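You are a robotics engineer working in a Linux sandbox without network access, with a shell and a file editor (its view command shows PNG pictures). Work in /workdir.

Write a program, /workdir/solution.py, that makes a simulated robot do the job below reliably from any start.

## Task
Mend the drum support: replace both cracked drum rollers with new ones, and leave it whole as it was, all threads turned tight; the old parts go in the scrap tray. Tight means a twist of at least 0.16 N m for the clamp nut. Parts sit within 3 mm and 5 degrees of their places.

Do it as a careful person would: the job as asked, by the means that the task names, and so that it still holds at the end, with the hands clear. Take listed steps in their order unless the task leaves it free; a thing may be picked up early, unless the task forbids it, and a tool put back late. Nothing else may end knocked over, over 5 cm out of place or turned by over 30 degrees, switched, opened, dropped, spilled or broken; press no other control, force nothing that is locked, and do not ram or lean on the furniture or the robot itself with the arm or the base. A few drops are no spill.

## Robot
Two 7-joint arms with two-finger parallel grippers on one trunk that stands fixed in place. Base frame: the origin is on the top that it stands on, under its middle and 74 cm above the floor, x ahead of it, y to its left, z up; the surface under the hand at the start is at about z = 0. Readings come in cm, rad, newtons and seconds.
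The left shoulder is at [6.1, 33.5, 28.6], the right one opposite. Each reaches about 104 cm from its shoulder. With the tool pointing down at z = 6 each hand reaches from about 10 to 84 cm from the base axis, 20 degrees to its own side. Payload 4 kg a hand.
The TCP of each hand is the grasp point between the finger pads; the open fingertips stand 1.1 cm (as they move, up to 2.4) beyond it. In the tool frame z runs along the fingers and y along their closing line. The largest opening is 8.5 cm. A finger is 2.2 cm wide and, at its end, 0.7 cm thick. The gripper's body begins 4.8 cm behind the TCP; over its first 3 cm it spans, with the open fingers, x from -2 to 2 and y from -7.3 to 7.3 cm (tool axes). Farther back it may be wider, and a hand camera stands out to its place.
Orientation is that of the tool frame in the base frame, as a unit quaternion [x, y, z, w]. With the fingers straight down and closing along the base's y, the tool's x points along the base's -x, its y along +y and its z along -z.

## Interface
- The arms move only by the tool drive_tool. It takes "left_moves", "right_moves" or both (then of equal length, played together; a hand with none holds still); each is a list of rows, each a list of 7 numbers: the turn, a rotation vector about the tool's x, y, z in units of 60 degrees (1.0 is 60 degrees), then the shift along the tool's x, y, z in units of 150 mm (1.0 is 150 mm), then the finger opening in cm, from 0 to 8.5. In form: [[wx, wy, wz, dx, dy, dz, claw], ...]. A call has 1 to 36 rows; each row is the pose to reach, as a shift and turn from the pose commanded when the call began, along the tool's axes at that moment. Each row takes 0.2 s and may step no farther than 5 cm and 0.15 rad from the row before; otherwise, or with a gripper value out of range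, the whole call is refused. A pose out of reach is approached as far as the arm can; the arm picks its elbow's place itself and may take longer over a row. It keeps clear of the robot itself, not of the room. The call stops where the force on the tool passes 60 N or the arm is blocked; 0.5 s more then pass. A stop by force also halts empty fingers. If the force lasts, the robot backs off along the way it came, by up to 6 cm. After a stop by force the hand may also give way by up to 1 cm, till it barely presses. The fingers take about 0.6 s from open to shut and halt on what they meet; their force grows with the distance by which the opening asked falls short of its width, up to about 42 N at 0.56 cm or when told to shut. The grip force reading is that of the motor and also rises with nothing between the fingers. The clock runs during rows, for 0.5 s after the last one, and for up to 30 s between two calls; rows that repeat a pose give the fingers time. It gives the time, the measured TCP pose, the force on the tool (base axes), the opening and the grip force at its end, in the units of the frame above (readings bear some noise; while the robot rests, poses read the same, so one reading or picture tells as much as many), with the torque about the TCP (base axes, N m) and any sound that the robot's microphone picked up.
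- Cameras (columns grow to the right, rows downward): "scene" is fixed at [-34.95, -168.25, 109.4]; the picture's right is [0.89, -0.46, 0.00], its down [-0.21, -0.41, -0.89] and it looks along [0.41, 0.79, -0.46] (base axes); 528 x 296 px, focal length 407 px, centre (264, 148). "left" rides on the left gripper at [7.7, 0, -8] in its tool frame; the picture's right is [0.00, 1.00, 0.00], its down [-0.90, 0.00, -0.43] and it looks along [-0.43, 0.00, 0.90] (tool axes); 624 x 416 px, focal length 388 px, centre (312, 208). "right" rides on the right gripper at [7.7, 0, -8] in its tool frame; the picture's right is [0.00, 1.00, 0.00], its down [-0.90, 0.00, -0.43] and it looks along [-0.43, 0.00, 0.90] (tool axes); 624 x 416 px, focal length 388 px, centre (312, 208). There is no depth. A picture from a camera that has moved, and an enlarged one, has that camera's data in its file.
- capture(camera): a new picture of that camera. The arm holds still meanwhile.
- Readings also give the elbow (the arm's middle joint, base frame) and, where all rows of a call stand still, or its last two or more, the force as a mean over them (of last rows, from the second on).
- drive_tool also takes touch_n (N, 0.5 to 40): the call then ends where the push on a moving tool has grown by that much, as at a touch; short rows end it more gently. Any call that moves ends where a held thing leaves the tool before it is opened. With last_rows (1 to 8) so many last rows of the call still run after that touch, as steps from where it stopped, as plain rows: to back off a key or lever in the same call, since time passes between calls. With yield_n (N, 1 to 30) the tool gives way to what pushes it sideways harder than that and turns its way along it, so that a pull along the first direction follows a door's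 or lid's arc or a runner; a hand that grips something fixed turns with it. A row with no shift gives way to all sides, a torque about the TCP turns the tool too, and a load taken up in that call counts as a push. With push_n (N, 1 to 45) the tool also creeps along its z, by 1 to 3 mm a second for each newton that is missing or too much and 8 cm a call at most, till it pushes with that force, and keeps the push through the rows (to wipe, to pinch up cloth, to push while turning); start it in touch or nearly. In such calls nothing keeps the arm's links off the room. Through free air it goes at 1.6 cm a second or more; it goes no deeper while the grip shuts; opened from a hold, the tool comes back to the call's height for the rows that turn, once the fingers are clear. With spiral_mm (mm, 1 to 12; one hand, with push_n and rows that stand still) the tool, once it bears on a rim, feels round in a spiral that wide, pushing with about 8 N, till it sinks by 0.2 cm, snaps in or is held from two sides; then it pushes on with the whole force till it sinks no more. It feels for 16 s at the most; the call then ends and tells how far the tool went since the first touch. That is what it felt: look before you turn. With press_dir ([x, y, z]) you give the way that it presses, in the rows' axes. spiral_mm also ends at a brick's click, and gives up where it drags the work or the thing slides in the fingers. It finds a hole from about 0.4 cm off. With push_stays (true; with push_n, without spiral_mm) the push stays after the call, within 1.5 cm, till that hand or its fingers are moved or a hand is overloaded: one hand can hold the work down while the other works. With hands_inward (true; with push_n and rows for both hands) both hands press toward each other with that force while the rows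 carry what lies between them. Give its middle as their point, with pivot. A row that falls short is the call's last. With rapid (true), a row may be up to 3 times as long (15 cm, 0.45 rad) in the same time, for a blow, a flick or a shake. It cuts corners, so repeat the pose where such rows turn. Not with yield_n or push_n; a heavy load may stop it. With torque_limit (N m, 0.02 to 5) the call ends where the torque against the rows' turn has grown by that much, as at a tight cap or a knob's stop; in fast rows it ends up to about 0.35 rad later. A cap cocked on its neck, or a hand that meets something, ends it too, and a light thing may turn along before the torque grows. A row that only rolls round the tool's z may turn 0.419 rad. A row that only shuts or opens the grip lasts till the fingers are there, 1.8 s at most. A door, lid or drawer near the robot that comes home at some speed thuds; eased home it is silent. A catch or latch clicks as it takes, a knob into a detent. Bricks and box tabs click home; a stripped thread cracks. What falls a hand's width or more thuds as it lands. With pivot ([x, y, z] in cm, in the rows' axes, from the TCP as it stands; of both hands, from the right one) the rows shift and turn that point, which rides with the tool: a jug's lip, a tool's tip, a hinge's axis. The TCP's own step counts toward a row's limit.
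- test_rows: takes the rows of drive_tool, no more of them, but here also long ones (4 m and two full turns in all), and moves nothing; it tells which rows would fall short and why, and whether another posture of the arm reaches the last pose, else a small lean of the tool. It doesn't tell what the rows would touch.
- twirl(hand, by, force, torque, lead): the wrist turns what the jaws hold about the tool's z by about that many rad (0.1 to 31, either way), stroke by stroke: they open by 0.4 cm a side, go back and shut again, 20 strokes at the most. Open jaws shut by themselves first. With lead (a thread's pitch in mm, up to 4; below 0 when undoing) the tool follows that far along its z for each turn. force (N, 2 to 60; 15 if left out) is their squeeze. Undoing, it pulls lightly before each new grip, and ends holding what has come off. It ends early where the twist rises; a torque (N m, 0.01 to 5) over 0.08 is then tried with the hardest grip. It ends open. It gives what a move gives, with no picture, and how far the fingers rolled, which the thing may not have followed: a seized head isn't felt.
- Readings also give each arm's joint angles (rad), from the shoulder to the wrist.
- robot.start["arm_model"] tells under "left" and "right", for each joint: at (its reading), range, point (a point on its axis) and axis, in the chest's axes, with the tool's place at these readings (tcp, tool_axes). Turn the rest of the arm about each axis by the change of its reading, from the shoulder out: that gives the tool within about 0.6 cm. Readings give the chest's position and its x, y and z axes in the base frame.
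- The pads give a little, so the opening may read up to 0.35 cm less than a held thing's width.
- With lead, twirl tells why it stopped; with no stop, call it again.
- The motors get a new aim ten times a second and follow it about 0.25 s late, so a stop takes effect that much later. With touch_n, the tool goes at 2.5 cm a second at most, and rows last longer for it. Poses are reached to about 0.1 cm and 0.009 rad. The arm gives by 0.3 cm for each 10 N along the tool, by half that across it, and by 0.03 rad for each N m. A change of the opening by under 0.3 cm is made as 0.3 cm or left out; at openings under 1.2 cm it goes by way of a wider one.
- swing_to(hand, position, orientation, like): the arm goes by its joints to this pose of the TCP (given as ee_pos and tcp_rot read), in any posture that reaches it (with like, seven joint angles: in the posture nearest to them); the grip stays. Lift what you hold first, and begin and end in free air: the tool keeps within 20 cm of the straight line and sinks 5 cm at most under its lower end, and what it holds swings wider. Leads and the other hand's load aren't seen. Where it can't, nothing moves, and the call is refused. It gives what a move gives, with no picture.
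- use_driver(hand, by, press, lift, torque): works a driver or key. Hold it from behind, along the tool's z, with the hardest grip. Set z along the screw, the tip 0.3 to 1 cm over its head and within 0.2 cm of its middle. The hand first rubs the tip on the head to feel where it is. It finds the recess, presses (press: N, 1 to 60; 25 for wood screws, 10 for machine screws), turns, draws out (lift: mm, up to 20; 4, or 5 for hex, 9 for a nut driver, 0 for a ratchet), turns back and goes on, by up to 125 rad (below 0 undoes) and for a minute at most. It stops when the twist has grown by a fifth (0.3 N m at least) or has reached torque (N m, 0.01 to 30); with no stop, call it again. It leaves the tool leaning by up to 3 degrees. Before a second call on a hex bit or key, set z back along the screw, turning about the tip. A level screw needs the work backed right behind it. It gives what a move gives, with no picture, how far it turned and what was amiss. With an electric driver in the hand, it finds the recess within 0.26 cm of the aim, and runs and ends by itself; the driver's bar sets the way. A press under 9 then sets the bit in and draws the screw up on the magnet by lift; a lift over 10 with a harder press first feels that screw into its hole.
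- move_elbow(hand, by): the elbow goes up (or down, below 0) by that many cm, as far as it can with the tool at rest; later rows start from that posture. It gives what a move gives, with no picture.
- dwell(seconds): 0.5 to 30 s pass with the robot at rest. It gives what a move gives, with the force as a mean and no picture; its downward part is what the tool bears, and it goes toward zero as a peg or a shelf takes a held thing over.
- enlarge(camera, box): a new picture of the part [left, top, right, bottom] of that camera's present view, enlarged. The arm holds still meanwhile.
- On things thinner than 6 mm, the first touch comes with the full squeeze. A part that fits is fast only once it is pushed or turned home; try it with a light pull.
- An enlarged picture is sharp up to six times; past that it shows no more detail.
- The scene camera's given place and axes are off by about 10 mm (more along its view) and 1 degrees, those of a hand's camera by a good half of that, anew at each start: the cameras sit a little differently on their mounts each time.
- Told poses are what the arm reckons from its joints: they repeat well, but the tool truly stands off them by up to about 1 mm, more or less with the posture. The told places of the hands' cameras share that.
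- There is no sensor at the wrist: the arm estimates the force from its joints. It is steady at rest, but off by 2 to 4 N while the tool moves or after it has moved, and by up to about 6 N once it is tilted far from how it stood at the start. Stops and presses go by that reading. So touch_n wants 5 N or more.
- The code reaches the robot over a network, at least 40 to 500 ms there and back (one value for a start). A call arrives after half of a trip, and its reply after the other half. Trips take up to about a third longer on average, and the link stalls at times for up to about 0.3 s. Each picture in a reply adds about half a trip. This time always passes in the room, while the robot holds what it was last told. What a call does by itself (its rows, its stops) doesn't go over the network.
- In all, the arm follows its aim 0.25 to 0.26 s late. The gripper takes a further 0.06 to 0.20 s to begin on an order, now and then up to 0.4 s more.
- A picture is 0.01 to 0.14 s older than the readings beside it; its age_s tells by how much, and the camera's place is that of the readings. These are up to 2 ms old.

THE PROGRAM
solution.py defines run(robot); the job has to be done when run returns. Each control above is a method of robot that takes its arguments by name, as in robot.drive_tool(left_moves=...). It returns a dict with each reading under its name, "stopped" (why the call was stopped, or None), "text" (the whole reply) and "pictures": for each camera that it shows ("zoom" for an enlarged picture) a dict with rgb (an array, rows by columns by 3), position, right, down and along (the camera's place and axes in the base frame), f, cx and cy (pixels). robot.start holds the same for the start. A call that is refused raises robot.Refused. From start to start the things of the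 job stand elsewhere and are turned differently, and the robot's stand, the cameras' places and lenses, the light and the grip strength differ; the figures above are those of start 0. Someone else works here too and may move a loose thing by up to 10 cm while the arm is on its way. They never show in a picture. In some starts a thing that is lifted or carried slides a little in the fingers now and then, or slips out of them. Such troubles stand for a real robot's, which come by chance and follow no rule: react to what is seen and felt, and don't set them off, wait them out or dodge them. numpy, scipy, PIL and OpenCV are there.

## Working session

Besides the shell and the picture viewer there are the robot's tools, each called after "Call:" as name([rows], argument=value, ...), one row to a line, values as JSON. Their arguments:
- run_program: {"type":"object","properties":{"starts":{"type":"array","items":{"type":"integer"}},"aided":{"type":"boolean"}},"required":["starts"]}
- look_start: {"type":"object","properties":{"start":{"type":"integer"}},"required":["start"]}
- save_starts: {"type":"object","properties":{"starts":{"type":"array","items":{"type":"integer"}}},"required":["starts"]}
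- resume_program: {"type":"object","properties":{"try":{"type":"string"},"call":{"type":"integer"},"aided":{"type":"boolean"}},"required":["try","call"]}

Start 0 reads:
clock: 0.0
left_ee_pos: [43.98, 13.31, 31.24]
left_tcp_rot: [0.001, 1.0, 0.001, 0.0]
left_force: [0.3, -0.2, 0.1]
left_moment: [0.0, 0.03, 0.01]
left_width: 8.5
left_grip_force: 0.1
left_joint angles: [0.152, 0.328, -0.457, 1.482, 0.147, 1.367, 2.527]
left_elbow: [19.19, 31.6, 68.52]
right_ee_pos: [47.64, -26.15, 31.81]
right_tcp_rot: [0.001, 1.0, 0.0, 0.0]
right_force: [0.0, 0.0, 0.0]
right_moment: [0.0, 0.01, 0.0]
right_width: 8.5
right_grip_force: 0.0
right_joint angles: [-0.614, 0.588, -1.335, 1.473, 0.571, 1.522, 2.435]
right_elbow: [24.11, -46.99, 63.91]
chest position: [-0.02, 0.0, 28.58]
chest axes: [[1.0, 0.0, 0.0], [0.0, 1.0, 0.0], [0.0, 0.0, 1.0]]
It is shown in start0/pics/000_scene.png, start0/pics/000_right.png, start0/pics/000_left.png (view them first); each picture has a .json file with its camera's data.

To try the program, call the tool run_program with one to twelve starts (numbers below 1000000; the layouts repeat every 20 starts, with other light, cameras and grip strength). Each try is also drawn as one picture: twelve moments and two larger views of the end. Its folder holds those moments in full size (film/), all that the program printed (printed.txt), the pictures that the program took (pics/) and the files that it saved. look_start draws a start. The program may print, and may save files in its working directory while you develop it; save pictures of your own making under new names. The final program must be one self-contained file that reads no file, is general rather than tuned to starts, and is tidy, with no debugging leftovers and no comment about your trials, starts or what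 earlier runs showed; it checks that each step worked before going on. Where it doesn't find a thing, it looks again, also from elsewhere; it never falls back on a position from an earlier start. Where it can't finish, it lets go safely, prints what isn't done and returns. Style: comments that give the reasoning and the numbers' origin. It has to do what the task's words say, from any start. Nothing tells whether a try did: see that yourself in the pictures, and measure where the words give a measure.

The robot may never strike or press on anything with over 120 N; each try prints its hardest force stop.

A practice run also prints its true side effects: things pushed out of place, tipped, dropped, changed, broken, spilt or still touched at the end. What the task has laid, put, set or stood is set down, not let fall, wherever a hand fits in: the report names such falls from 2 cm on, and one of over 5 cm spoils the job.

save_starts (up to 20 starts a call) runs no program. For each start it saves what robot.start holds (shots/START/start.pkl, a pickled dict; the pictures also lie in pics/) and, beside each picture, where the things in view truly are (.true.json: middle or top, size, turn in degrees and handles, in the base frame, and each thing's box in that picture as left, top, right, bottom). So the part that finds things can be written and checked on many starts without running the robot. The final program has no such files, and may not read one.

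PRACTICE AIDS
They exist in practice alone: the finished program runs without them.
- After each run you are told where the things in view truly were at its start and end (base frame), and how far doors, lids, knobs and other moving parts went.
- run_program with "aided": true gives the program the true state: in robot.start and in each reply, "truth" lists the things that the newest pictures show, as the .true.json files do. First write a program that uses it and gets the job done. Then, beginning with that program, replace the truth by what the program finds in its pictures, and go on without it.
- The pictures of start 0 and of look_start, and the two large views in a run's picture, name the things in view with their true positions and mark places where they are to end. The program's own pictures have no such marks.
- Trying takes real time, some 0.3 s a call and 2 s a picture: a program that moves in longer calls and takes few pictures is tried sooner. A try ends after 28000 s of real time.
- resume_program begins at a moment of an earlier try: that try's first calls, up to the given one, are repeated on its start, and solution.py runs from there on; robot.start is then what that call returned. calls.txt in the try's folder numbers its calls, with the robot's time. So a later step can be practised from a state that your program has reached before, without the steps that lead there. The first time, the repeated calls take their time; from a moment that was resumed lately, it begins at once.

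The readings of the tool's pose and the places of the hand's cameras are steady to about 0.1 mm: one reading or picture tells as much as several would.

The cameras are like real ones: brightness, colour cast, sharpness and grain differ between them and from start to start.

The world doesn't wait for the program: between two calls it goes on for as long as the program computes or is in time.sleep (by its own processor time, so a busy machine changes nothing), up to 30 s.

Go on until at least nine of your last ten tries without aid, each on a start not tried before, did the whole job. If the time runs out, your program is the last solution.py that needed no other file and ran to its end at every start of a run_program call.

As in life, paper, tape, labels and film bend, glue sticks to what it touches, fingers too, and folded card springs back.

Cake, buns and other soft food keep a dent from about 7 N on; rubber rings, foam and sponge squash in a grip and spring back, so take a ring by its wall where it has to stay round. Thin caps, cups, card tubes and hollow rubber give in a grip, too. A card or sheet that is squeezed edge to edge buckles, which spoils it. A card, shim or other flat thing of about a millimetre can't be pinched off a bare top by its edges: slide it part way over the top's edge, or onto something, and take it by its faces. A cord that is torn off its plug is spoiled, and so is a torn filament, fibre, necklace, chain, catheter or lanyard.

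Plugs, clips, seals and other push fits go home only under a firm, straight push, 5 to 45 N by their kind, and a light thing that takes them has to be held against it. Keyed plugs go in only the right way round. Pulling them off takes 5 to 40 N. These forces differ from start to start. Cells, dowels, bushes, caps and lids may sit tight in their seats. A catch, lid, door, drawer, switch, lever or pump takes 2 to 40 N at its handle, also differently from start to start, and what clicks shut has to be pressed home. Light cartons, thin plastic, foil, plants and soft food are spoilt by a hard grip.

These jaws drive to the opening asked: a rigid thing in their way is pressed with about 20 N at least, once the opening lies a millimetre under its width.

```bash
cd /workdir; ls -laR . | head -50; cat start0/pics/*.json; nproc; python3 -V; pip list 2>/dev/null
```

```text
.:
total 16
drwxr-xr-x  4 agent agent 4096 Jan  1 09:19 .
drwxr-xr-x 22 root  root  4096 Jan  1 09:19 ..
drwxr-xr-x  2 agent agent 4096 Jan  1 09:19 pics
drwxr-xr-x  3 agent agent 4096 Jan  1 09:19 start0

./pics:
total 8
drwxr-xr-x 2 agent agent 4096 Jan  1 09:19 .
drwxr-xr-x 4 agent agent 4096 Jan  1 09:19 ..

./start0:
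total 12
drwxr-xr-x 3 agent agent 4096 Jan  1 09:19 .
drwxr-xr-x 4 agent agent 4096 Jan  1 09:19 ..
drwxr-xr-x 2 agent agent 4096 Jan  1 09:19 pics

./start0/pics:
total 924
drwxr-xr-x 2 agent agent   4096 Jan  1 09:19 .
drwxr-xr-x 3 agent agent   4096 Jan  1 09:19 ..
-rw-r--r-- 1 agent agent    190 Jan  1  1970 000_left.json
-rw-r--r-- 1 agent agent 387260 Jan  1  1970 000_left.png
-rw-r--r-- 1 agent agent    193 Jan  1  1970 000_right.json
-rw-r--r-- 1 agent agent 289923 Jan  1  1970 000_right.png
-rw-r--r-- 1 agent agent    198 Jan  1  1970 000_scene.json
-rw-r--r-- 1 agent agent 242040 Jan  1  1970 000_scene.png
{"position": [36.4, 13.37, 39.25], "right": [0.0033, 1.0, 0.0028], "down": [0.9021, -0.0042, 0.4315], "along": [0.4315, 0.0011, -0.9021], "f": 387.6, "cx": 312.0, "cy": 208.0, "age_s": 0.05}{"position": [39.92, -26.18, 39.89], "right": [0.0031, 1.0, 0.0017], "down": [0.9024, -0.0035, 0.4309], "along": [0.4309, 0.0002, -0.9024], "f": 387.6, "cx": 312.0, "cy": 208.0, "age_s": 0.037}{"position": [-34.95, -168.25, 109.4], "right": [0.8857, -0.4642, 0.0], "down": [-0.2138, -0.4079, -0.8876], "along": [0.4121, 0.7862, -0.4606], "f": 406.6, "cx": 264.0, "cy": 148.0, "age_s": 0.041}2
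Python 3.13.15
```

View /workdir/start0/pics/000_scene.png

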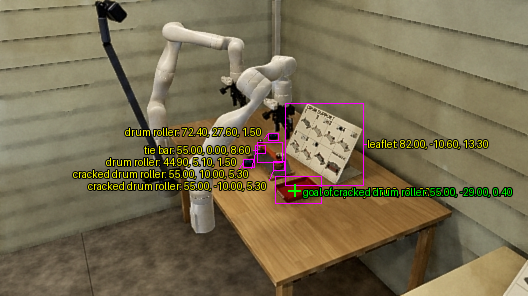

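View /workdir/start0/pics/000_right.png

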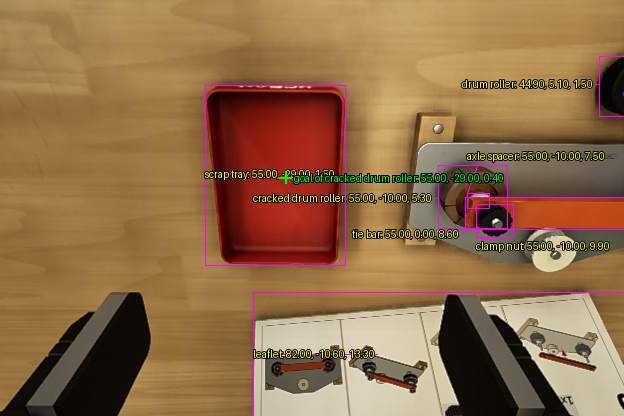

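View /workdir/start0/pics/000_left.png

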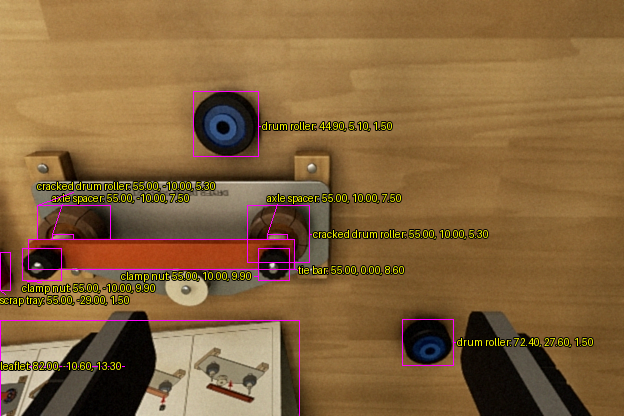

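Call:
save_starts(starts=[0,1,2,3,4,5,6,7,8,9,10,11,12,13,14,15,16,17,18,19])

```text
shots/0: start.pkl, pics/000_scene.true.json, pics/000_right.true.json, pics/000_left.true.json
shots/1: start.pkl, pics/000_scene.true.json, pics/000_right.true.json, pics/000_left.true.json
shots/2: start.pkl, pics/000_scene.true.json, pics/000_right.true.json, pics/000_left.true.json
shots/3: start.pkl, pics/000_scene.true.json, pics/000_right.true.json, pics/000_left.true.json
shots/4: start.pkl, pics/000_scene.true.json, pics/000_right.true.json, pics/000_left.true.json
shots/5: start.pkl, pics/000_scene.true.json, pics/000_right.true.json, pics/000_left.true.json
shots/6: start.pkl, pics/000_scene.true.json, pics/000_right.true.json, pics/000_left.true.json
shots/7: start.pkl, pics/000_scene.true.json, pics/000_right.true.json, pics/000_left.true.json
shots/8: start.pkl, pics/000_scene.true.json, pics/000_right.true.json, pics/000_left.true.json
shots/9: start.pkl, pics/000_scene.true.json, pics/000_right.true.json, pics/000_left.true.json
shots/10: start.pkl, pics/000_scene.true.json, pics/000_right.true.json, pics/000_left.true.json
shots/11: start.pkl, pics/000_scene.true.json, pics/000_right.true.json, pics/000_left.true.json
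shots/12: start.pkl, pics/000_scene.true.json, pics/000_right.true.json, pics/000_left.true.json
shots/13: start.pkl, pics/000_scene.true.json, pics/000_right.true.json, pics/000_left.true.json
shots/14: start.pkl, pics/000_scene.true.json, pics/000_right.true.json, pics/000_left.true.json
shots/15: start.pkl, pics/000_scene.true.json, pics/000_right.true.json, pics/000_left.true.json
shots/16: start.pkl, pics/000_scene.true.json, pics/000_right.true.json, pics/000_left.true.json
shots/17: start.pkl, pics/000_scene.true.json, pics/000_right.true.json, pics/000_left.true.json
shots/18: start.pkl, pics/000_scene.true.json, pics/000_right.true.json, pics/000_left.true.json
shots/19: start.pkl, pics/000_scene.true.json, pics/000_right.true.json, pics/000_left.true.json
```

```bash
cd /workdir; ls -R shots | head -40; cat shots/0/pics/*.true.json; python3 -c "
import numpy, scipy, cv2, PIL; print(numpy.__version__, scipy.__version__, cv2.__version__, PIL.__version__)"; python3 -c "import matplotlib"
```

```text
shots:
0
1
10
11
12
13
14
15
16
17
18
19
2
3
4
5
6
7
8
9

shots/0:
pics
start.pkl

shots/0/pics:
000_left.json
000_left.png
000_left.true.json
000_right.json
000_right.png
000_right.true.json
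000_scene.json
000_scene.png
000_scene.true.json

shots/1:
pics
start.pkl
{"time_s": 0.0, "things": [{"name": "tie bar", "centre": [55.0, 0.0, 8.6], "size": [23.2, 2.6, 0.9], "yaw": -90.0, "tilt": 0, "foot_top_z": [8.2, 9.1], "box": [28, 239, 294, 269]}, {"name": "drum roller", "centre": [44.9, 5.1, 1.5], "size": [5.8, 5.7, 3.0], "yaw": -126.0, "tilt": 0, "foot_top_z": [0.0, 3.0], "box": [193, 91, 258, 156]}, {"name": "axle spacer", "centre": [55.0, 10.0, 7.5], "size": [2.2, 2.2, 1.4], "yaw": -90.0, "tilt": 0, "foot_top_z": [6.8, 8.2], "box": [267, 234, 287, 239]}, {"name": "drum roller", "centre": [72.4, 27.6, 1.5], "size": [5.8, 5.7, 3.0], "yaw": 19.0, "tilt": 0, "foot_top_z": [0.0, 3.0], "box": [402, 319, 453, 365]}, {"name": "axle spacer", "centre": [55.0, -10.0, 7.5], "size": [2.2, 2.2, 1.4], "yaw": -90.0, "tilt": 0, "foot_top_z": [6.8, 8.2], "box": [52, 234, 73, 239]}, {"name": "clamp nut", "centre": [55.0, 10.0, 9.9], "size": [2.6, 2.6, 1.6], "yaw": -90.0, "tilt": 0, "foot_top_z": [9.1, 10.7], "box": [258, 248, 289, 280]}, {"name": "clamp nut", "centre": [55.0, -10.0, 9.9], "size": [2.6, 2.6, 1.6], "yaw": -90.0, "tilt": 0, "foot_top_z": [9.1, 10.7], "box": [22, 248, 61, 280]}, {"name": "cracked drum roller", "centre": [55.0, 10.0, 5.3], "size": [5.8, 5.7, 3.0], "yaw": -90.0, "tilt": 0, "foot_top_z": [3.8, 6.8], "box": [247, 205, 309, 262]}, {"name": "cracked drum roller", "centre": [55.0, -10.0, 5.3], "size": [5.8, 5.7, 3.0], "yaw": -90.0, "tilt": 0, "foot_top_z": [3.8, 6.8], "box": [37, 205, 110, 239]}, {"name": "scrap", "top": [55.0, -29.0, 0.4], "size": [12.4, 18.4], "yaw": -90.0}, {"name": "scrap tray", "centre": [55.0, -29.0, 1.5], "size": [13.0, 19.0, 3.0], "yaw": -90.0, "tilt": 0, "foot_top_z": [0.0, 3.0], "box": [0, 252, 10, 290]}, {"name": "leaflet", "centre":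 [82.0, -10.6, 13.3], "size": [42.0, 19.3, 26.5], "yaw": -83.0, "tilt": 0, "foot_top_z": [0.0, 26.5], "box": [0, 320, 299, 416]}]}{"time_s": 0.0, "things": [{"name": "tie bar", "centre": [55.0, 0.0, 8.6], "size": [23.2, 2.6, 0.9], "yaw": -90.0, "tilt": 0, "foot_top_z": [8.2, 9.1], "box": [465, 197, 624, 229]}, {"name": "drum roller", "centre": [44.9, 5.1, 1.5], "size": [5.8, 5.7, 3.0], "yaw": -126.0, "tilt": 0, "foot_top_z": [0.0, 3.0], "box": [599, 56, 624, 116]}, {"name": "axle spacer", "centre": [55.0, 10.0, 7.5], "size": [2.2, 2.2, 1.4], "yaw": -90.0, "tilt": 0, "foot_top_z": [6.8, 8.2]}, {"name": "drum roller", "centre": [72.4, 27.6, 1.5], "size": [5.8, 5.7, 3.0], "yaw": 19.0, "tilt": 0, "foot_top_z": [0.0, 3.0]}, {"name": "axle spacer", "centre": [55.0, -10.0, 7.5], "size": [2.2, 2.2, 1.4], "yaw": -90.0, "tilt": 0, "foot_top_z": [6.8, 8.2], "box": [467, 193, 489, 208]}, {"name": "clamp nut", "centre": [55.0, 10.0, 9.9], "size": [2.6, 2.6, 1.6], "yaw": -90.0, "tilt": 0, "foot_top_z": [9.1, 10.7]}, {"name": "clamp nut", "centre": [55.0, -10.0, 9.9], "size": [2.6, 2.6, 1.6], "yaw": -90.0, "tilt": 0, "foot_top_z": [9.1, 10.7], "box": [476, 204, 513, 237]}, {"name": "cracked drum roller", "centre": [55.0, 10.0, 5.3], "size": [5.8, 5.7, 3.0], "yaw": -90.0, "tilt": 0, "foot_top_z": [3.8, 6.8]}, {"name": "cracked drum roller", "centre": [55.0, -10.0, 5.3], "size": [5.8, 5.7, 3.0], "yaw": -90.0, "tilt": 0, "foot_top_z": [3.8, 6.8], "box": [438, 165, 507, 228]}, {"name": "scrap", "top": [55.0, -29.0, 0.4], "size": [12.4, 18.4], "yaw": -90.0}, {"name": "scrap tray", "centre": [55.0, -29.0, 1.5], "size": [13.0, 19.0, 3.0], "yaw": -90.0, "tilt": 0, "foot_top_z": [0.0, 3.0], "box": [205, 85, 345, 265]}, {"name": "leaflet", "centre": [82.0, -10.6, 13.3], "size": [42.0, 19.3, 26.5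], "yaw": -83.0, "tilt": 0, "foot_top_z": [0.0, 26.5], "box": [253, 292, 624, 416]}]}{"time_s": 0.0, "things": [{"name": "tie bar", "centre": [55.0, 0.0, 8.6], "size": [23.2, 2.6, 0.9], "yaw": -90.0, "tilt": 0, "foot_top_z": [8.2, 9.1], "box": [257, 142, 282, 162]}, {"name": "drum roller", "centre": [44.9, 5.1, 1.5], "size": [5.8, 5.7, 3.0], "yaw": -126.0, "tilt": 0, "foot_top_z": [0.0, 3.0], "box": [243, 159, 254, 167]}, {"name": "axle spacer", "centre": [55.0, 10.0, 7.5], "size": [2.2, 2.2, 1.4], "yaw": -90.0, "tilt": 0, "foot_top_z": [6.8, 8.2]}, {"name": "drum roller", "centre": [72.4, 27.6, 1.5], "size": [5.8, 5.7, 3.0], "yaw": 19.0, "tilt": 0, "foot_top_z": [0.0, 3.0], "box": [268, 133, 278, 140]}, {"name": "axle spacer", "centre": [55.0, -10.0, 7.5], "size": [2.2, 2.2, 1.4], "yaw": -90.0, "tilt": 0, "foot_top_z": [6.8, 8.2]}, {"name": "clamp nut", "centre": [55.0, 10.0, 9.9], "size": [2.6, 2.6, 1.6], "yaw": -90.0, "tilt": 0, "foot_top_z": [9.1, 10.7]}, {"name": "clamp nut", "centre": [55.0, -10.0, 9.9], "size": [2.6, 2.6, 1.6], "yaw": -90.0, "tilt": 0, "foot_top_z": [9.1, 10.7]}, {"name": "cracked drum roller", "centre": [55.0, 10.0, 5.3], "size": [5.8, 5.7, 3.0], "yaw": -90.0, "tilt": 0, "foot_top_z": [3.8, 6.8], "box": [255, 145, 265, 153]}, {"name": "cracked drum roller", "centre": [55.0, -10.0, 5.3], "size": [5.8, 5.7, 3.0], "yaw": -90.0, "tilt": 0, "foot_top_z": [3.8, 6.8], "box": [273, 161, 284, 170]}, {"name": "scrap", "top": [55.0, -29.0, 0.4], "size": [12.4, 18.4], "yaw": -90.0}, {"name": "scrap tray", "centre": [55.0, -29.0, 1.5], "size": [13.0, 19.0, 3.0], "yaw": -90.0, "tilt": 0, "foot_top_z": [0.0, 3.0], "box": [275, 176, 321, 203]}, {"name": "leaflet", "centre": [82.0, -10.6, 13.3], "size": [42.0, 19.3, 26.5], "yaw": -83.0, "tilt": 0, "foot_top_z": [0.0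, 26.5], "box": [285, 103, 363, 185]}]}2.3.5 1.16.1 4.12.0 12.3.0Traceback (most recent call last):
  File "<string>", line 1, in <module>
    import matplotlib
ModuleNotFoundError: No module named 'matplotlib'
```

```bash
cd /workdir; cat > lst.py <<'E'
import json,pickle,glob
for s in range(20):
    th={}
    st=pickle.load(open(f'shots/{s}/start.pkl','rb'))
    print('==',s, st['left_ee_pos'],st['right_ee_pos'],st['left_tcp_rot'],st['right_tcp_rot'],st['chest position'] if 'chest position' in st else '')
    seen=[]
    for c in ['scene','left','right']:
        for t in json.load(open(f'shots/{s}/pics/000_{c}.true.json'))['things']:
            k=(t['name'],tuple(t.get('centre',t.get('top'))))
            if k not in [x[0] for x in seen]: seen.append((k,t))
    for k,t in sorted(seen,key=lambda x:x[0]):
        print('  ',k,t['size'],t['yaw'],t.get('foot_top_z'))
E
python3 lst.py; python3 -c "
import pickle
st=pickle.load(open('shots/0/start.pkl','rb'))
for k,v in st.items():
    if k!='pictures': print(k,repr(v))
print({k:list(v.keys()) for k,v in st['pictures'].items()})
"
```

```text
== 0 [43.98, 13.31, 31.24] [47.64, -26.15, 31.81] [0.001, 1.0, 0.001, 0.0] [0.001, 1.0, 0.0, 0.0] [-0.02, 0.0, 28.58]
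   ('axle spacer', (55.0, -10.0, 7.5)) [2.2, 2.2, 1.4] -90.0 [6.8, 8.2]
   ('axle spacer', (55.0, 10.0, 7.5)) [2.2, 2.2, 1.4] -90.0 [6.8, 8.2]
   ('clamp nut', (55.0, -10.0, 9.9)) [2.6, 2.6, 1.6] -90.0 [9.1, 10.7]
   ('clamp nut', (55.0, 10.0, 9.9)) [2.6, 2.6, 1.6] -90.0 [9.1, 10.7]
   ('cracked drum roller', (55.0, -10.0, 5.3)) [5.8, 5.7, 3.0] -90.0 [3.8, 6.8]
   ('cracked drum roller', (55.0, 10.0, 5.3)) [5.8, 5.7, 3.0] -90.0 [3.8, 6.8]
   ('drum roller', (44.9, 5.1, 1.5)) [5.8, 5.7, 3.0] -126.0 [0.0, 3.0]
   ('drum roller', (72.4, 27.6, 1.5)) [5.8, 5.7, 3.0] 19.0 [0.0, 3.0]
   ('leaflet', (82.0, -10.6, 13.3)) [42.0, 19.3, 26.5] -83.0 [0.0, 26.5]
   ('scrap', (55.0, -29.0, 0.4)) [12.4, 18.4] -90.0 None
   ('scrap tray', (55.0, -29.0, 1.5)) [13.0, 19.0, 3.0] -90.0 [0.0, 3.0]
   ('tie bar', (55.0, 0.0, 8.6)) [23.2, 2.6, 0.9] -90.0 [8.2, 9.1]
== 1 [42.98, 16.26, 29.15] [40.13, -22.48, 35.42] [0.0, 1.0, 0.0, 0.0] [0.0, 1.0, 0.0, 0.001] [-0.01, 0.02, 28.58]
   ('axle spacer', (55.0, -15.0, 7.5)) [2.2, 2.2, 1.4] -90.0 [6.8, 8.2]
   ('axle spacer', (55.0, 5.0, 7.5)) [2.2, 2.2, 1.4] -90.0 [6.8, 8.2]
   ('clamp nut', (55.0, -15.0, 9.9)) [2.6, 2.6, 1.6] -90.0 [9.1, 10.7]
   ('clamp nut', (55.0, 5.0, 9.9)) [2.6, 2.6, 1.6] -90.0 [9.1, 10.7]
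   ('cracked drum roller', (55.0, -15.0, 5.3)) [5.8, 5.7, 3.0] -90.0 [3.8, 6.8]
   ('cracked drum roller', (55.0, 5.0, 5.3)) [5.8, 5.7, 3.0] -90.0 [3.8, 6.8]
   ('drum roller', (41.9, 39.0, 1.5)) [5.8, 5.7, 3.0] 94.0 [0.0, 3.0]
   ('drum roller', (69.4, 32.0, 1.5)) [5.8, 5.7, 3.0] 132.0 [0.0, 3.0]
   ('scrap', (55.0, -34.0, 0.4)) [12.4, 18.4] -90.0 None
   ('scrap tray', (55.0, -34.0, 1.5)) [13.0, 19.0, 3.0] -90.0 [0.0, 3.0]
   ('tie bar', (55.0, -5.0, 8.6)) [23.2, 2.6, 0.9] -90.0 [8.2, 9.1]
== 2 [44.59, 11.15, 31.84] [40.73, -21.36, 35.56] [0.0, 1.0, 0.0, 0.0] [0.001, 1.0, 0.001, 0.001] [-0.01, -0.01, 28.58]
   ('axle spacer', (55.0, -15.0, 7.5)) [2.2, 2.2, 1.4] -90.0 [6.8, 8.2]
   ('axle spacer', (55.0, 5.0, 7.5)) [2.2, 2.2, 1.4] -90.0 [6.8, 8.2]
   ('clamp nut', (55.0, -15.0, 9.9)) [2.6, 2.6, 1.6] -90.0 [9.1, 10.7]
   ('clamp nut', (55.0, 5.0, 9.9)) [2.6, 2.6, 1.6] -90.0 [9.1, 10.7]
   ('cracked drum roller', (55.0, -15.0, 5.3)) [5.8, 5.7, 3.0] -90.0 [3.8, 6.8]
   ('cracked drum roller', (55.0, 5.0, 5.3)) [5.8, 5.7, 3.0] -90.0 [3.8, 6.8]
   ('drum roller', (58.4, 36.7, 1.5)) [5.8, 5.7, 3.0] 14.0 [0.0, 3.0]
   ('drum roller', (59.2, 19.0, 1.5)) [5.8, 5.7, 3.0] -138.0 [0.0, 3.0]
   ('leaflet', (76.1, 0.8, 13.3)) [42.0, 19.3, 26.5] -89.0 [0.0, 26.5]
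   ('scrap', (55.0, -34.0, 0.4)) [12.4, 18.4] -90.0 None
   ('scrap tray', (55.0, -34.0, 1.5)) [13.0, 19.0, 3.0] -90.0 [0.0, 3.0]
   ('tie bar', (55.0, -5.0, 8.6)) [23.2, 2.6, 0.9] -90.0 [8.2, 9.1]
== 3 [43.95, 13.47, 29.69] [42.39, -17.78, 34.95] [0.003, 1.0, 0.002, 0.0] [0.0, 1.0, 0.0, 0.0] [-0.01, -0.01, 28.58]
   ('axle spacer', (55.0, -15.0, 7.5)) [2.2, 2.2, 1.4] -90.0 [6.8, 8.2]
   ('axle spacer', (55.0, 5.0, 7.5)) [2.2, 2.2, 1.4] -90.0 [6.8, 8.2]
   ('clamp nut', (55.0, -15.0, 9.9)) [2.6, 2.6, 1.6] -90.0 [9.1, 10.7]
   ('clamp nut', (55.0, 5.0, 9.9)) [2.6, 2.6, 1.6] -90.0 [9.1, 10.7]
   ('cracked drum roller', (55.0, -15.0, 5.3)) [5.8, 5.7, 3.0] -90.0 [3.8, 6.8]
   ('cracked drum roller', (55.0, 5.0, 5.3)) [5.8, 5.7, 3.0] -90.0 [3.8, 6.8]
   ('drum roller', (51.6, 22.4, 1.5)) [5.8, 5.7, 3.0] 148.0 [0.0, 3.0]
   ('drum roller', (62.0, 32.8, 1.5)) [5.8, 5.7, 3.0] -92.0 [0.0, 3.0]
   ('scrap', (55.0, -34.0, 0.4)) [12.4, 18.4] -90.0 None
   ('scrap tray', (55.0, -34.0, 1.5)) [13.0, 19.0, 3.0] -90.0 [0.0, 3.0]
   ('tie bar', (55.0, -5.0, 8.6)) [23.2, 2.6, 0.9] -90.0 [8.2, 9.1]
== 4 [35.76, 11.83, 39.54] [42.56, -17.57, 37.65] [-0.001, 1.0, 0.0, 0.0] [0.002, 1.0, 0.0, 0.001] [-0.01, 0.01, 28.57]
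   ('axle spacer', (60.0, -10.0, 7.5)) [2.2, 2.2, 1.4] -90.0 [6.8, 8.2]
   ('axle spacer', (60.0, 10.0, 7.5)) [2.2, 2.2, 1.4] -90.0 [6.8, 8.2]
   ('clamp nut', (60.0, -10.0, 9.9)) [2.6, 2.6, 1.6] -90.0 [9.1, 10.7]
   ('clamp nut', (60.0, 10.0, 9.9)) [2.6, 2.6, 1.6] -90.0 [9.1, 10.7]
   ('cracked drum roller', (60.0, -10.0, 5.3)) [5.8, 5.7, 3.0] -90.0 [3.8, 6.8]
   ('cracked drum roller', (60.0, 10.0, 5.3)) [5.8, 5.7, 3.0] -90.0 [3.8, 6.8]
   ('drum roller', (45.4, 30.0, 1.5)) [5.8, 5.7, 3.0] 24.0 [0.0, 3.0]
   ('drum roller', (70.3, 24.6, 1.5)) [5.8, 5.7, 3.0] 116.0 [0.0, 3.0]
   ('scrap', (60.0, -29.0, 0.4)) [12.4, 18.4] -90.0 None
   ('scrap tray', (60.0, -29.0, 1.5)) [13.0, 19.0, 3.0] -90.0 [0.0, 3.0]
   ('tie bar', (60.0, 0.0, 8.6)) [23.2, 2.6, 0.9] -90.0 [8.2, 9.1]
== 5 [38.88, 24.56, 36.61] [44.45, -11.85, 30.89] [0.0, 1.0, 0.0, 0.001] [0.001, 1.0, 0.0, 0.001] [-0.01, 0.0, 28.6]
   ('axle spacer', (55.0, -5.0, 7.5)) [2.2, 2.2, 1.4] -90.0 [6.8, 8.2]
   ('axle spacer', (55.0, 15.0, 7.5)) [2.2, 2.2, 1.4] -90.0 [6.8, 8.2]
   ('clamp nut', (55.0, -5.0, 9.9)) [2.6, 2.6, 1.6] -90.0 [9.1, 10.7]
   ('clamp nut', (55.0, 15.0, 9.9)) [2.6, 2.6, 1.6] -90.0 [9.1, 10.7]
   ('cracked drum roller', (55.0, -5.0, 5.3)) [5.8, 5.7, 3.0] -90.0 [3.8, 6.8]
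   ('cracked drum roller', (55.0, 15.0, 5.3)) [5.8, 5.7, 3.0] -90.0 [3.8, 6.8]
   ('drum roller', (51.3, 41.8, 1.5)) [5.8, 5.7, 3.0] 71.0 [0.0, 3.0]
   ('drum roller', (62.9, 26.6, 1.5)) [5.8, 5.7, 3.0] -30.0 [0.0, 3.0]
   ('scrap', (55.0, -24.0, 0.4)) [12.4, 18.4] -90.0 None
   ('scrap tray', (55.0, -24.0, 1.5)) [13.0, 19.0, 3.0] -90.0 [0.0, 3.0]
   ('tie bar', (55.0, 5.0, 8.6)) [23.2, 2.6, 0.9] -90.0 [8.2, 9.1]
== 6 [43.58, 14.87, 33.4] [42.31, -18.09, 32.88] [-0.001, 1.0, -0.001, 0.001] [0.001, 1.0, 0.001, 0.0] [-0.01, -0.01, 28.6]
   ('axle spacer', (60.0, -10.0, 7.5)) [2.2, 2.2, 1.4] -90.0 [6.8, 8.2]
   ('axle spacer', (60.0, 10.0, 7.5)) [2.2, 2.2, 1.4] -90.0 [6.8, 8.2]
   ('clamp nut', (60.0, -10.0, 9.9)) [2.6, 2.6, 1.6] -90.0 [9.1, 10.7]
   ('clamp nut', (60.0, 10.0, 9.9)) [2.6, 2.6, 1.6] -90.0 [9.1, 10.7]
   ('cracked drum roller', (60.0, -10.0, 5.3)) [5.8, 5.7, 3.0] -90.0 [3.8, 6.8]
   ('cracked drum roller', (60.0, 10.0, 5.3)) [5.8, 5.7, 3.0] -90.0 [3.8, 6.8]
   ('drum roller', (39.3, 14.9, 1.5)) [5.8, 5.7, 3.0] -175.0 [0.0, 3.0]
   ('drum roller', (74.4, 26.8, 1.5)) [5.8, 5.7, 3.0] 31.0 [0.0, 3.0]
   ('scrap', (60.0, -29.0, 0.4)) [12.4, 18.4] -90.0 None
   ('scrap tray', (60.0, -29.0, 1.5)) [13.0, 19.0, 3.0] -90.0 [0.0, 3.0]
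   ('tie bar', (60.0, 0.0, 8.6)) [23.2, 2.6, 0.9] -90.0 [8.2, 9.1]
== 7 [44.1, 31.84, 39.23] [45.07, -9.26, 29.52] [0.0, 1.0, 0.0, 0.0] [0.0, 1.0, 0.0, 0.001] [-0.01, 0.01, 28.58]
   ('axle spacer', (42.4, 7.1, 7.5)) [2.2, 2.2, 1.4] -45.0 [6.8, 8.2]
   ('clamp nut', (28.3, 21.2, 9.9)) [2.6, 2.6, 1.6] -45.0 [9.1, 10.7]
   ('clamp nut', (42.4, 7.1, 9.9)) [2.6, 2.6, 1.6] -45.0 [9.1, 10.7]
   ('cracked drum roller', (28.3, 21.2, 5.3)) [5.8, 5.7, 3.0] -45.0 [3.8, 6.8]
   ('cracked drum roller', (42.4, 7.1, 5.3)) [5.8, 5.7, 3.0] -45.0 [3.8, 6.8]
   ('drum roller', (13.3, 15.8, 1.5)) [5.8, 5.7, 3.0] 99.0 [0.0, 3.0]
   ('drum roller', (30.8, 4.0, 1.5)) [5.8, 5.7, 3.0] -98.0 [0.0, 3.0]
   ('leaflet', (44.2, 37.3, 13.3)) [42.0, 19.3, 26.5] -48.0 [0.0, 26.5]
   ('scrap', (55.9, -6.4, 0.4)) [12.4, 18.4] -45.0 None
   ('scrap tray', (55.9, -6.4, 1.5)) [13.0, 19.0, 3.0] -45.0 [0.0, 3.0]
   ('tie bar', (35.4, 14.1, 8.6)) [23.2, 2.6, 0.9] -45.0 [8.2, 9.1]
== 8 [42.22, 18.41, 36.31] [34.57, -14.81, 38.93] [-0.003, 1.0, 0.0, 0.0] [0.0, 1.0, 0.0, 0.001] [0.01, 0.02, 28.58]
   ('axle spacer', (55.0, -5.0, 7.5)) [2.2, 2.2, 1.4] -90.0 [6.8, 8.2]
   ('axle spacer', (55.0, 15.0, 7.5)) [2.2, 2.2, 1.4] -90.0 [6.8, 8.2]
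   ('clamp nut', (55.0, -5.0, 9.9)) [2.6, 2.6, 1.6] -90.0 [9.1, 10.7]
   ('clamp nut', (55.0, 15.0, 9.9)) [2.6, 2.6, 1.6] -90.0 [9.1, 10.7]
   ('cracked drum roller', (55.0, -5.0, 5.3)) [5.8, 5.7, 3.0] -90.0 [3.8, 6.8]
   ('cracked drum roller', (55.0, 15.0, 5.3)) [5.8, 5.7, 3.0] -90.0 [3.8, 6.8]
   ('drum roller', (62.7, 25.4, 1.5)) [5.8, 5.7, 3.0] -32.0 [0.0, 3.0]
   ('drum roller', (66.8, 49.5, 1.5)) [5.8, 5.7, 3.0] 92.0 [0.0, 3.0]
   ('scrap', (55.0, -24.0, 0.4)) [12.4, 18.4] -90.0 None
   ('scrap tray', (55.0, -24.0, 1.5)) [13.0, 19.0, 3.0] -90.0 [0.0, 3.0]
   ('tie bar', (55.0, 5.0, 8.6)) [23.2, 2.6, 0.9] -90.0 [8.2, 9.1]
== 9 [36.91, 6.96, 37.46] [49.47, -22.48, 30.57] [0.001, 1.0, 0.0, 0.0] [0.0, 1.0, 0.0, 0.0] [0.0, -0.01, 28.58]
   ('axle spacer', (55.0, -15.0, 7.5)) [2.2, 2.2, 1.4] -90.0 [6.8, 8.2]
   ('axle spacer', (55.0, 5.0, 7.5)) [2.2, 2.2, 1.4] -90.0 [6.8, 8.2]
   ('clamp nut', (55.0, -15.0, 9.9)) [2.6, 2.6, 1.6] -90.0 [9.1, 10.7]
   ('clamp nut', (55.0, 5.0, 9.9)) [2.6, 2.6, 1.6] -90.0 [9.1, 10.7]
   ('cracked drum roller', (55.0, -15.0, 5.3)) [5.8, 5.7, 3.0] -90.0 [3.8, 6.8]
   ('cracked drum roller', (55.0, 5.0, 5.3)) [5.8, 5.7, 3.0] -90.0 [3.8, 6.8]
   ('drum roller', (41.9, 22.3, 1.5)) [5.8, 5.7, 3.0] -71.0 [0.0, 3.0]
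   ('drum roller', (58.8, 21.2, 1.5)) [5.8, 5.7, 3.0] -152.0 [0.0, 3.0]
   ('leaflet', (81.7, -3.6, 13.3)) [42.0, 19.3, 26.5] -94.0 [0.0, 26.5]
   ('scrap', (55.0, -34.0, 0.4)) [12.4, 18.4] -90.0 None
   ('scrap tray', (55.0, -34.0, 1.5)) [13.0, 19.0, 3.0] -90.0 [0.0, 3.0]
   ('tie bar', (55.0, -5.0, 8.6)) [23.2, 2.6, 0.9] -90.0 [8.2, 9.1]
== 10 [46.96, 27.27, 33.11] [35.95, -11.03, 39.71] [0.001, 1.0, 0.0, 0.0] [0.0, 1.0, 0.0, 0.0] [-0.01, -0.0, 28.57]
   ('axle spacer', (28.3, 14.1, 7.5)) [2.2, 2.2, 1.4] -45.0 [6.8, 8.2]
   ('axle spacer', (42.4, 0.0, 7.5)) [2.2, 2.2, 1.4] -45.0 [6.8, 8.2]
   ('clamp nut', (28.3, 14.1, 9.9)) [2.6, 2.6, 1.6] -45.0 [9.1, 10.7]
   ('clamp nut', (42.4, 0.0, 9.9)) [2.6, 2.6, 1.6] -45.0 [9.1, 10.7]
   ('cracked drum roller', (28.3, 14.1, 5.3)) [5.8, 5.7, 3.0] -45.0 [3.8, 6.8]
   ('cracked drum roller', (42.4, 0.0, 5.3)) [5.8, 5.7, 3.0] -45.0 [3.8, 6.8]
   ('drum roller', (16.6, 26.2, 1.5)) [5.8, 5.7, 3.0] -11.0 [0.0, 3.0]
   ('drum roller', (25.5, 0.7, 1.5)) [5.8, 5.7, 3.0] -58.0 [0.0, 3.0]
   ('leaflet', (55.3, 29.6, 13.3)) [42.0, 19.3, 26.5] -51.0 [0.0, 26.5]
   ('scrap', (55.9, -13.4, 0.4)) [12.4, 18.4] -45.0 None
   ('scrap tray', (55.9, -13.4, 1.5)) [13.0, 19.0, 3.0] -45.0 [0.0, 3.0]
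   ('tie bar', (35.4, 7.1, 8.6)) [23.2, 2.6, 0.9] -45.0 [8.2, 9.1]
== 11 [42.64, 17.25, 31.62] [49.02, -23.46, 29.5] [0.0, 1.0, 0.0, 0.0] [0.0, 1.0, 0.0, 0.0] [0.01, -0.03, 28.56]
   ('axle spacer', (60.0, -10.0, 7.5)) [2.2, 2.2, 1.4] -90.0 [6.8, 8.2]
   ('axle spacer', (60.0, 10.0, 7.5)) [2.2, 2.2, 1.4] -90.0 [6.8, 8.2]
   ('clamp nut', (60.0, -10.0, 9.9)) [2.6, 2.6, 1.6] -90.0 [9.1, 10.7]
   ('clamp nut', (60.0, 10.0, 9.9)) [2.6, 2.6, 1.6] -90.0 [9.1, 10.7]
   ('cracked drum roller', (60.0, -10.0, 5.3)) [5.8, 5.7, 3.0] -90.0 [3.8, 6.8]
   ('cracked drum roller', (60.0, 10.0, 5.3)) [5.8, 5.7, 3.0] -90.0 [3.8, 6.8]
   ('drum roller', (47.5, 17.9, 1.5)) [5.8, 5.7, 3.0] 177.0 [0.0, 3.0]
   ('drum roller', (68.8, 33.1, 1.5)) [5.8, 5.7, 3.0] -165.0 [0.0, 3.0]
   ('scrap', (60.0, -29.0, 0.4)) [12.4, 18.4] -90.0 None
   ('scrap tray', (60.0, -29.0, 1.5)) [13.0, 19.0, 3.0] -90.0 [0.0, 3.0]
   ('tie bar', (60.0, 0.0, 8.6)) [23.2, 2.6, 0.9] -90.0 [8.2, 9.1]
== 12 [43.39, 15.35, 32.52] [34.82, -14.38, 38.37] [-0.001, 1.0, 0.0, 0.0] [0.0, 1.0, 0.001, 0.0] [0.0, -0.01, 28.57]
   ('axle spacer', (60.0, -10.0, 7.5)) [2.2, 2.2, 1.4] -90.0 [6.8, 8.2]
   ('axle spacer', (60.0, 10.0, 7.5)) [2.2, 2.2, 1.4] -90.0 [6.8, 8.2]
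   ('clamp nut', (60.0, -10.0, 9.9)) [2.6, 2.6, 1.6] -90.0 [9.1, 10.7]
   ('clamp nut', (60.0, 10.0, 9.9)) [2.6, 2.6, 1.6] -90.0 [9.1, 10.7]
   ('cracked drum roller', (60.0, -10.0, 5.3)) [5.8, 5.7, 3.0] -90.0 [3.8, 6.8]
   ('cracked drum roller', (60.0, 10.0, 5.3)) [5.8, 5.7, 3.0] -90.0 [3.8, 6.8]
   ('drum roller', (71.4, 7.0, 1.5)) [5.8, 5.7, 3.0] -74.0 [0.0, 3.0]
   ('drum roller', (79.0, 39.1, 1.5)) [5.8, 5.7, 3.0] 106.0 [0.0, 3.0]
   ('scrap', (60.0, -29.0, 0.4)) [12.4, 18.4] -90.0 None
   ('tie bar', (60.0, 0.0, 8.6)) [23.2, 2.6, 0.9] -90.0 [8.2, 9.1]
== 13 [35.35, 51.88, 35.75] [43.71, -32.28, 31.14] [0.0, 1.0, 0.0, 0.0] [0.001, 1.0, 0.0, 0.0] [-0.01, -0.0, 28.59]
   ('axle spacer', (60.0, -15.0, 7.5)) [2.2, 2.2, 1.4] -90.0 [6.8, 8.2]
   ('clamp nut', (60.0, -15.0, 9.9)) [2.6, 2.6, 1.6] -90.0 [9.1, 10.7]
   ('cracked drum roller', (60.0, -15.0, 5.3)) [5.8, 5.7, 3.0] -90.0 [3.8, 6.8]
   ('drum roller', (52.6, -10.0, 1.5)) [5.8, 5.7, 3.0] -112.0 [0.0, 3.0]
   ('drum roller', (64.3, 29.0, 1.5)) [5.8, 5.7, 3.0] -69.0 [0.0, 3.0]
   ('scrap', (60.0, -34.0, 0.4)) [12.4, 18.4] -90.0 None
   ('scrap tray', (60.0, -34.0, 1.5)) [13.0, 19.0, 3.0] -90.0 [0.0, 3.0]
   ('tie bar', (60.0, -5.0, 8.6)) [23.2, 2.6, 0.9] -90.0 [8.2, 9.1]
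== 14 [42.88, 16.82, 32.15] [40.11, -22.53, 38.62] [-0.001, 1.0, 0.0, 0.0] [0.0, 1.0, 0.0, 0.001] [0.0, 0.01, 28.58]
   ('axle spacer', (60.0, -10.0, 7.5)) [2.2, 2.2, 1.4] -90.0 [6.8, 8.2]
   ('axle spacer', (60.0, 10.0, 7.5)) [2.2, 2.2, 1.4] -90.0 [6.8, 8.2]
   ('clamp nut', (60.0, -10.0, 9.9)) [2.6, 2.6, 1.6] -90.0 [9.1, 10.7]
   ('clamp nut', (60.0, 10.0, 9.9)) [2.6, 2.6, 1.6] -90.0 [9.1, 10.7]
   ('cracked drum roller', (60.0, -10.0, 5.3)) [5.8, 5.7, 3.0] -90.0 [3.8, 6.8]
   ('cracked drum roller', (60.0, 10.0, 5.3)) [5.8, 5.7, 3.0] -90.0 [3.8, 6.8]
   ('drum roller', (51.4, 39.3, 1.5)) [5.8, 5.7, 3.0] -159.0 [0.0, 3.0]
   ('drum roller', (58.7, 25.5, 1.5)) [5.8, 5.7, 3.0] 87.0 [0.0, 3.0]
   ('scrap', (60.0, -29.0, 0.4)) [12.4, 18.4] -90.0 None
   ('scrap tray', (60.0, -29.0, 1.5)) [13.0, 19.0, 3.0] -90.0 [0.0, 3.0]
   ('tie bar', (60.0, 0.0, 8.6)) [23.2, 2.6, 0.9] -90.0 [8.2, 9.1]
== 15 [42.75, 17.11, 29.93] [42.44, -17.59, 31.64] [0.0, 1.0, 0.0, 0.001] [0.0, 1.0, 0.0, 0.0] [0.01, -0.01, 28.58]
   ('axle spacer', (60.0, -10.0, 7.5)) [2.2, 2.2, 1.4] -90.0 [6.8, 8.2]
   ('axle spacer', (60.0, 10.0, 7.5)) [2.2, 2.2, 1.4] -90.0 [6.8, 8.2]
   ('clamp nut', (60.0, -10.0, 9.9)) [2.6, 2.6, 1.6] -90.0 [9.1, 10.7]
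   ('clamp nut', (60.0, 10.0, 9.9)) [2.6, 2.6, 1.6] -90.0 [9.1, 10.7]
   ('cracked drum roller', (60.0, -10.0, 5.3)) [5.8, 5.7, 3.0] -90.0 [3.8, 6.8]
   ('cracked drum roller', (60.0, 10.0, 5.3)) [5.8, 5.7, 3.0] -90.0 [3.8, 6.8]
   ('drum roller', (59.2, 28.4, 1.5)) [5.8, 5.7, 3.0] 52.0 [0.0, 3.0]
   ('drum roller', (64.1, 40.5, 1.5)) [5.8, 5.7, 3.0] 112.0 [0.0, 3.0]
   ('scrap', (60.0, -29.0, 0.4)) [12.4, 18.4] -90.0 None
   ('scrap tray', (60.0, -29.0, 1.5)) [13.0, 19.0, 3.0] -90.0 [0.0, 3.0]
   ('tie bar', (60.0, 0.0, 8.6)) [23.2, 2.6, 0.9] -90.0 [8.2, 9.1]
== 16 [36.4, 9.48, 33.62] [45.27, -30.06, 29.51] [0.0, 1.0, 0.0, 0.0] [0.0, 1.0, 0.0, 0.0] [0.0, -0.01, 28.57]
   ('axle spacer', (55.0, -15.0, 7.5)) [2.2, 2.2, 1.4] -90.0 [6.8, 8.2]
   ('axle spacer', (55.0, 5.0, 7.5)) [2.2, 2.2, 1.4] -90.0 [6.8, 8.2]
   ('clamp nut', (55.0, -15.0, 9.9)) [2.6, 2.6, 1.6] -90.0 [9.1, 10.7]
   ('clamp nut', (55.0, 5.0, 9.9)) [2.6, 2.6, 1.6] -90.0 [9.1, 10.7]
   ('cracked drum roller', (55.0, -15.0, 5.3)) [5.8, 5.7, 3.0] -90.0 [3.8, 6.8]
   ('cracked drum roller', (55.0, 5.0, 5.3)) [5.8, 5.7, 3.0] -90.0 [3.8, 6.8]
   ('drum roller', (37.6, 5.1, 1.5)) [5.8, 5.7, 3.0] -73.0 [0.0, 3.0]
   ('drum roller', (57.6, 16.0, 1.5)) [5.8, 5.7, 3.0] 24.0 [0.0, 3.0]
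   ('scrap', (55.0, -34.0, 0.4)) [12.4, 18.4] -90.0 None
   ('scrap tray', (55.0, -34.0, 1.5)) [13.0, 19.0, 3.0] -90.0 [0.0, 3.0]
   ('tie bar', (55.0, -5.0, 8.6)) [23.2, 2.6, 0.9] -90.0 [8.2, 9.1]
== 17 [46.84, 27.61, 34.55] [42.39, -17.84, 33.81] [0.0, 1.0, 0.0, 0.001] [0.0, 1.0, 0.0, 0.0] [-0.01, 0.02, 28.58]
   ('axle spacer', (55.0, -5.0, 7.5)) [2.2, 2.2, 1.4] -90.0 [6.8, 8.2]
   ('axle spacer', (55.0, 15.0, 7.5)) [2.2, 2.2, 1.4] -90.0 [6.8, 8.2]
   ('clamp nut', (55.0, -5.0, 9.9)) [2.6, 2.6, 1.6] -90.0 [9.1, 10.7]
   ('clamp nut', (55.0, 15.0, 9.9)) [2.6, 2.6, 1.6] -90.0 [9.1, 10.7]
   ('cracked drum roller', (55.0, -5.0, 5.3)) [5.8, 5.7, 3.0] -90.0 [3.8, 6.8]
   ('cracked drum roller', (55.0, 15.0, 5.3)) [5.8, 5.7, 3.0] -90.0 [3.8, 6.8]
   ('drum roller', (53.8, 48.6, 1.5)) [5.8, 5.7, 3.0] -66.0 [0.0, 3.0]
   ('drum roller', (67.3, 26.8, 1.5)) [5.8, 5.7, 3.0] -132.0 [0.0, 3.0]
   ('scrap', (55.0, -24.0, 0.4)) [12.4, 18.4] -90.0 None
   ('scrap tray', (55.0, -24.0, 1.5)) [13.0, 19.0, 3.0] -90.0 [0.0, 3.0]
   ('tie bar', (55.0, 5.0, 8.6)) [23.2, 2.6, 0.9] -90.0 [8.2, 9.1]
== 18 [43.89, 13.7, 33.21] [52.89, -34.92, 29.33] [0.0, 1.0, 0.0, 0.0] [0.0, 1.0, 0.0, 0.0] [0.0, -0.0, 28.57]
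   ('axle spacer', (60.0, -15.0, 7.5)) [2.2, 2.2, 1.4] -90.0 [6.8, 8.2]
   ('axle spacer', (60.0, 5.0, 7.5)) [2.2, 2.2, 1.4] -90.0 [6.8, 8.2]
   ('clamp nut', (60.0, -15.0, 9.9)) [2.6, 2.6, 1.6] -90.0 [9.1, 10.7]
   ('clamp nut', (60.0, 5.0, 9.9)) [2.6, 2.6, 1.6] -90.0 [9.1, 10.7]
   ('cracked drum roller', (60.0, -15.0, 5.3)) [5.8, 5.7, 3.0] -90.0 [3.8, 6.8]
   ('cracked drum roller', (60.0, 5.0, 5.3)) [5.8, 5.7, 3.0] -90.0 [3.8, 6.8]
   ('drum roller', (65.2, 20.3, 1.5)) [5.8, 5.7, 3.0] -52.0 [0.0, 3.0]
   ('drum roller', (66.6, 34.0, 1.5)) [5.8, 5.7, 3.0] -166.0 [0.0, 3.0]
   ('leaflet', (84.7, -13.8, 13.3)) [42.0, 19.3, 26.5] -100.0 [0.0, 26.5]
   ('scrap', (60.0, -34.0, 0.4)) [12.4, 18.4] -90.0 None
   ('scrap tray', (60.0, -34.0, 1.5)) [13.0, 19.0, 3.0] -90.0 [0.0, 3.0]
   ('tie bar', (60.0, -5.0, 8.6)) [23.2, 2.6, 0.9] -90.0 [8.2, 9.1]
== 19 [41.94, 18.83, 33.5] [43.26, -15.49, 29.97] [0.001, 1.0, 0.0, 0.0] [0.0, 1.0, 0.0, 0.0] [-0.01, 0.0, 28.56]
   ('axle spacer', (60.0, -10.0, 7.5)) [2.2, 2.2, 1.4] -90.0 [6.8, 8.2]
   ('axle spacer', (60.0, 10.0, 7.5)) [2.2, 2.2, 1.4] -90.0 [6.8, 8.2]
   ('clamp nut', (60.0, -10.0, 9.9)) [2.6, 2.6, 1.6] -90.0 [9.1, 10.7]
   ('clamp nut', (60.0, 10.0, 9.9)) [2.6, 2.6, 1.6] -90.0 [9.1, 10.7]
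   ('cracked drum roller', (60.0, -10.0, 5.3)) [5.8, 5.7, 3.0] -90.0 [3.8, 6.8]
   ('cracked drum roller', (60.0, 10.0, 5.3)) [5.8, 5.7, 3.0] -90.0 [3.8, 6.8]
   ('drum roller', (57.3, 21.5, 1.5)) [5.8, 5.7, 3.0] -15.0 [0.0, 3.0]
   ('drum roller', (74.2, 28.3, 1.5)) [5.8, 5.7, 3.0] 177.0 [0.0, 3.0]
   ('scrap', (60.0, -29.0, 0.4)) [12.4, 18.4] -90.0 None
   ('scrap tray', (60.0, -29.0, 1.5)) [13.0, 19.0, 3.0] -90.0 [0.0, 3.0]
   ('tie bar', (60.0, 0.0, 8.6)) [23.2, 2.6, 0.9] -90.0 [8.2, 9.1]
stopped None
text 'clock: 0.0\nleft_ee_pos: [43.98, 13.31, 31.24]\nleft_tcp_rot: [0.001, 1.0, 0.001, 0.0]\nleft_force: [0.3, -0.2, 0.1]\nleft_moment: [0.0, 0.03, 0.01]\nleft_width: 8.5\nleft_grip_force: 0.1\nleft_joint angles: [0.152, 0.328, -0.457, 1.482, 0.147, 1.367, 2.527]\nleft_elbow: [19.19, 31.6, 68.52]\nright_ee_pos: [47.64, -26.15, 31.81]\nright_tcp_rot: [0.001, 1.0, 0.0, 0.0]\nright_force: [0.0, 0.0, 0.0]\nright_moment: [0.0, 0.01, 0.0]\nright_width: 8.5\nright_grip_force: 0.0\nright_joint angles: [-0.614, 0.588, -1.335, 1.473, 0.571, 1.522, 2.435]\nright_elbow: [24.11, -46.99, 63.91]\nchest position: [-0.02, 0.0, 28.58]\nchest axes: [[1.0, 0.0, 0.0], [0.0, 1.0, 0.0], [0.0, 0.0, 1.0]]'
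clock 0.0
left_ee_pos [43.98, 13.31, 31.24]
left_tcp_rot [0.001, 1.0, 0.001, 0.0]
left_force [0.3, -0.2, 0.1]
left_moment [0.0, 0.03, 0.01]
left_width 8.5
left_grip_force 0.1
left_joint angles [0.152, 0.328, -0.457, 1.482, 0.147, 1.367, 2.527]
left_elbow [19.19, 31.6, 68.52]
right_ee_pos [47.64, -26.15, 31.81]
right_tcp_rot [0.001, 1.0, 0.0, 0.0]
right_force [0.0, 0.0, 0.0]
right_moment [0.0, 0.01, 0.0]
right_width 8.5
right_grip_force 0.0
right_joint angles [-0.614, 0.588, -1.335, 1.473, 0.571, 1.522, 2.435]
right_elbow [24.11, -46.99, 63.91]
chest position [-0.02, 0.0, 28.58]
chest axes [[1.0, 0.0, 0.0], [0.0, 1.0, 0.0], [0.0, 0.0, 1.0]]
arm_model {'left': {'at': [0.15115, 0.3283, -0.45675, 1.48126, 0.14731, 1.36642, 2.52689], 'range': [[-3.05433, 3.05433], [-2.19911, 2.19911], [-3.05433, 3.05433], [0.03491, 2.53073], [-3.05433, 3.05433], [-2.04204, 2.04204], [-3.05433, 3.05433]], 'point': [[6.0, 33.0, -12.83], [6.08, 33.53, 0.0], [12.88, 33.14, 19.92], [19.24, 31.59, 39.92], [35.54, 19.27, 35.77], [43.99, 13.26, 33.62], [43.99, 13.27, 16.87]], 'axis': [[0.0, 0.0, -1.0], [0.1505, 0.9886, 0.0], [0.3187, -0.0485, 0.9466], [0.5479, 0.8244, -0.1422], [0.7989, -0.566, -0.2035], [0.5784, 0.8158, 0.0015], [0.0004, 0.0016, -1.0]], 'slides': [False, False, False, False, False, False, False], 'tcp': [43.99, 13.3, 2.67], 'tool_axes': [[-1.0, 0.0021, -0.0004], [0.0021, 1.0, 0.0016], [0.0004, 0.0016, -1.0]]}, 'right': {'at': [-0.61401, 0.5887, -1.3343, 1.47253, 0.57037, 1.52245, 2.43421], 'range': [[-3.05433, 3.05433], [-2.19911, 2.19911], [-3.05433, 3.05433], [0.03491, 2.53073], [-3.05433, 3.05433], [-2.04204, 2.04204], [-3.05433, 3.05433]], 'point': [[6.0, -33.0, -12.83], [5.69, -33.44, 0.0], [14.87, -40.69, 17.5], [24.08, -47.0, 35.34], [39.6, -33.08, 34.69], [47.64, -26.21, 34.18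], [47.63, -26.18, 17.44]], 'axis': [[0.0, 0.0, 1.0], [0.5761, 0.8174, 0.0], [-0.4538, 0.3199, -0.8317], [-0.526, 0.6573, 0.5398], [-0.7604, -0.6477, 0.0478], [-0.6484, 0.7613, 0.0006], [0.0, -0.0008, 1.0]], 'slides': [False, False, False, False, False, False, False], 'tcp': [47.63, -26.17, 3.23], 'tool_axes': [[-1.0, 0.0018, 0.0], [0.0018, 1.0, 0.0008], [0.0, 0.0008, -1.0]]}}
{'scene': ['position', 'right', 'down', 'along', 'f', 'cx', 'cy', 'age_s', 'rgb'], 'right': ['position', 'right', 'down', 'along', 'f', 'cx', 'cy', 'age_s', 'rgb'], 'left': ['position', 'right', 'down', 'along', 'f', 'cx', 'cy', 'age_s', 'rgb']}
```

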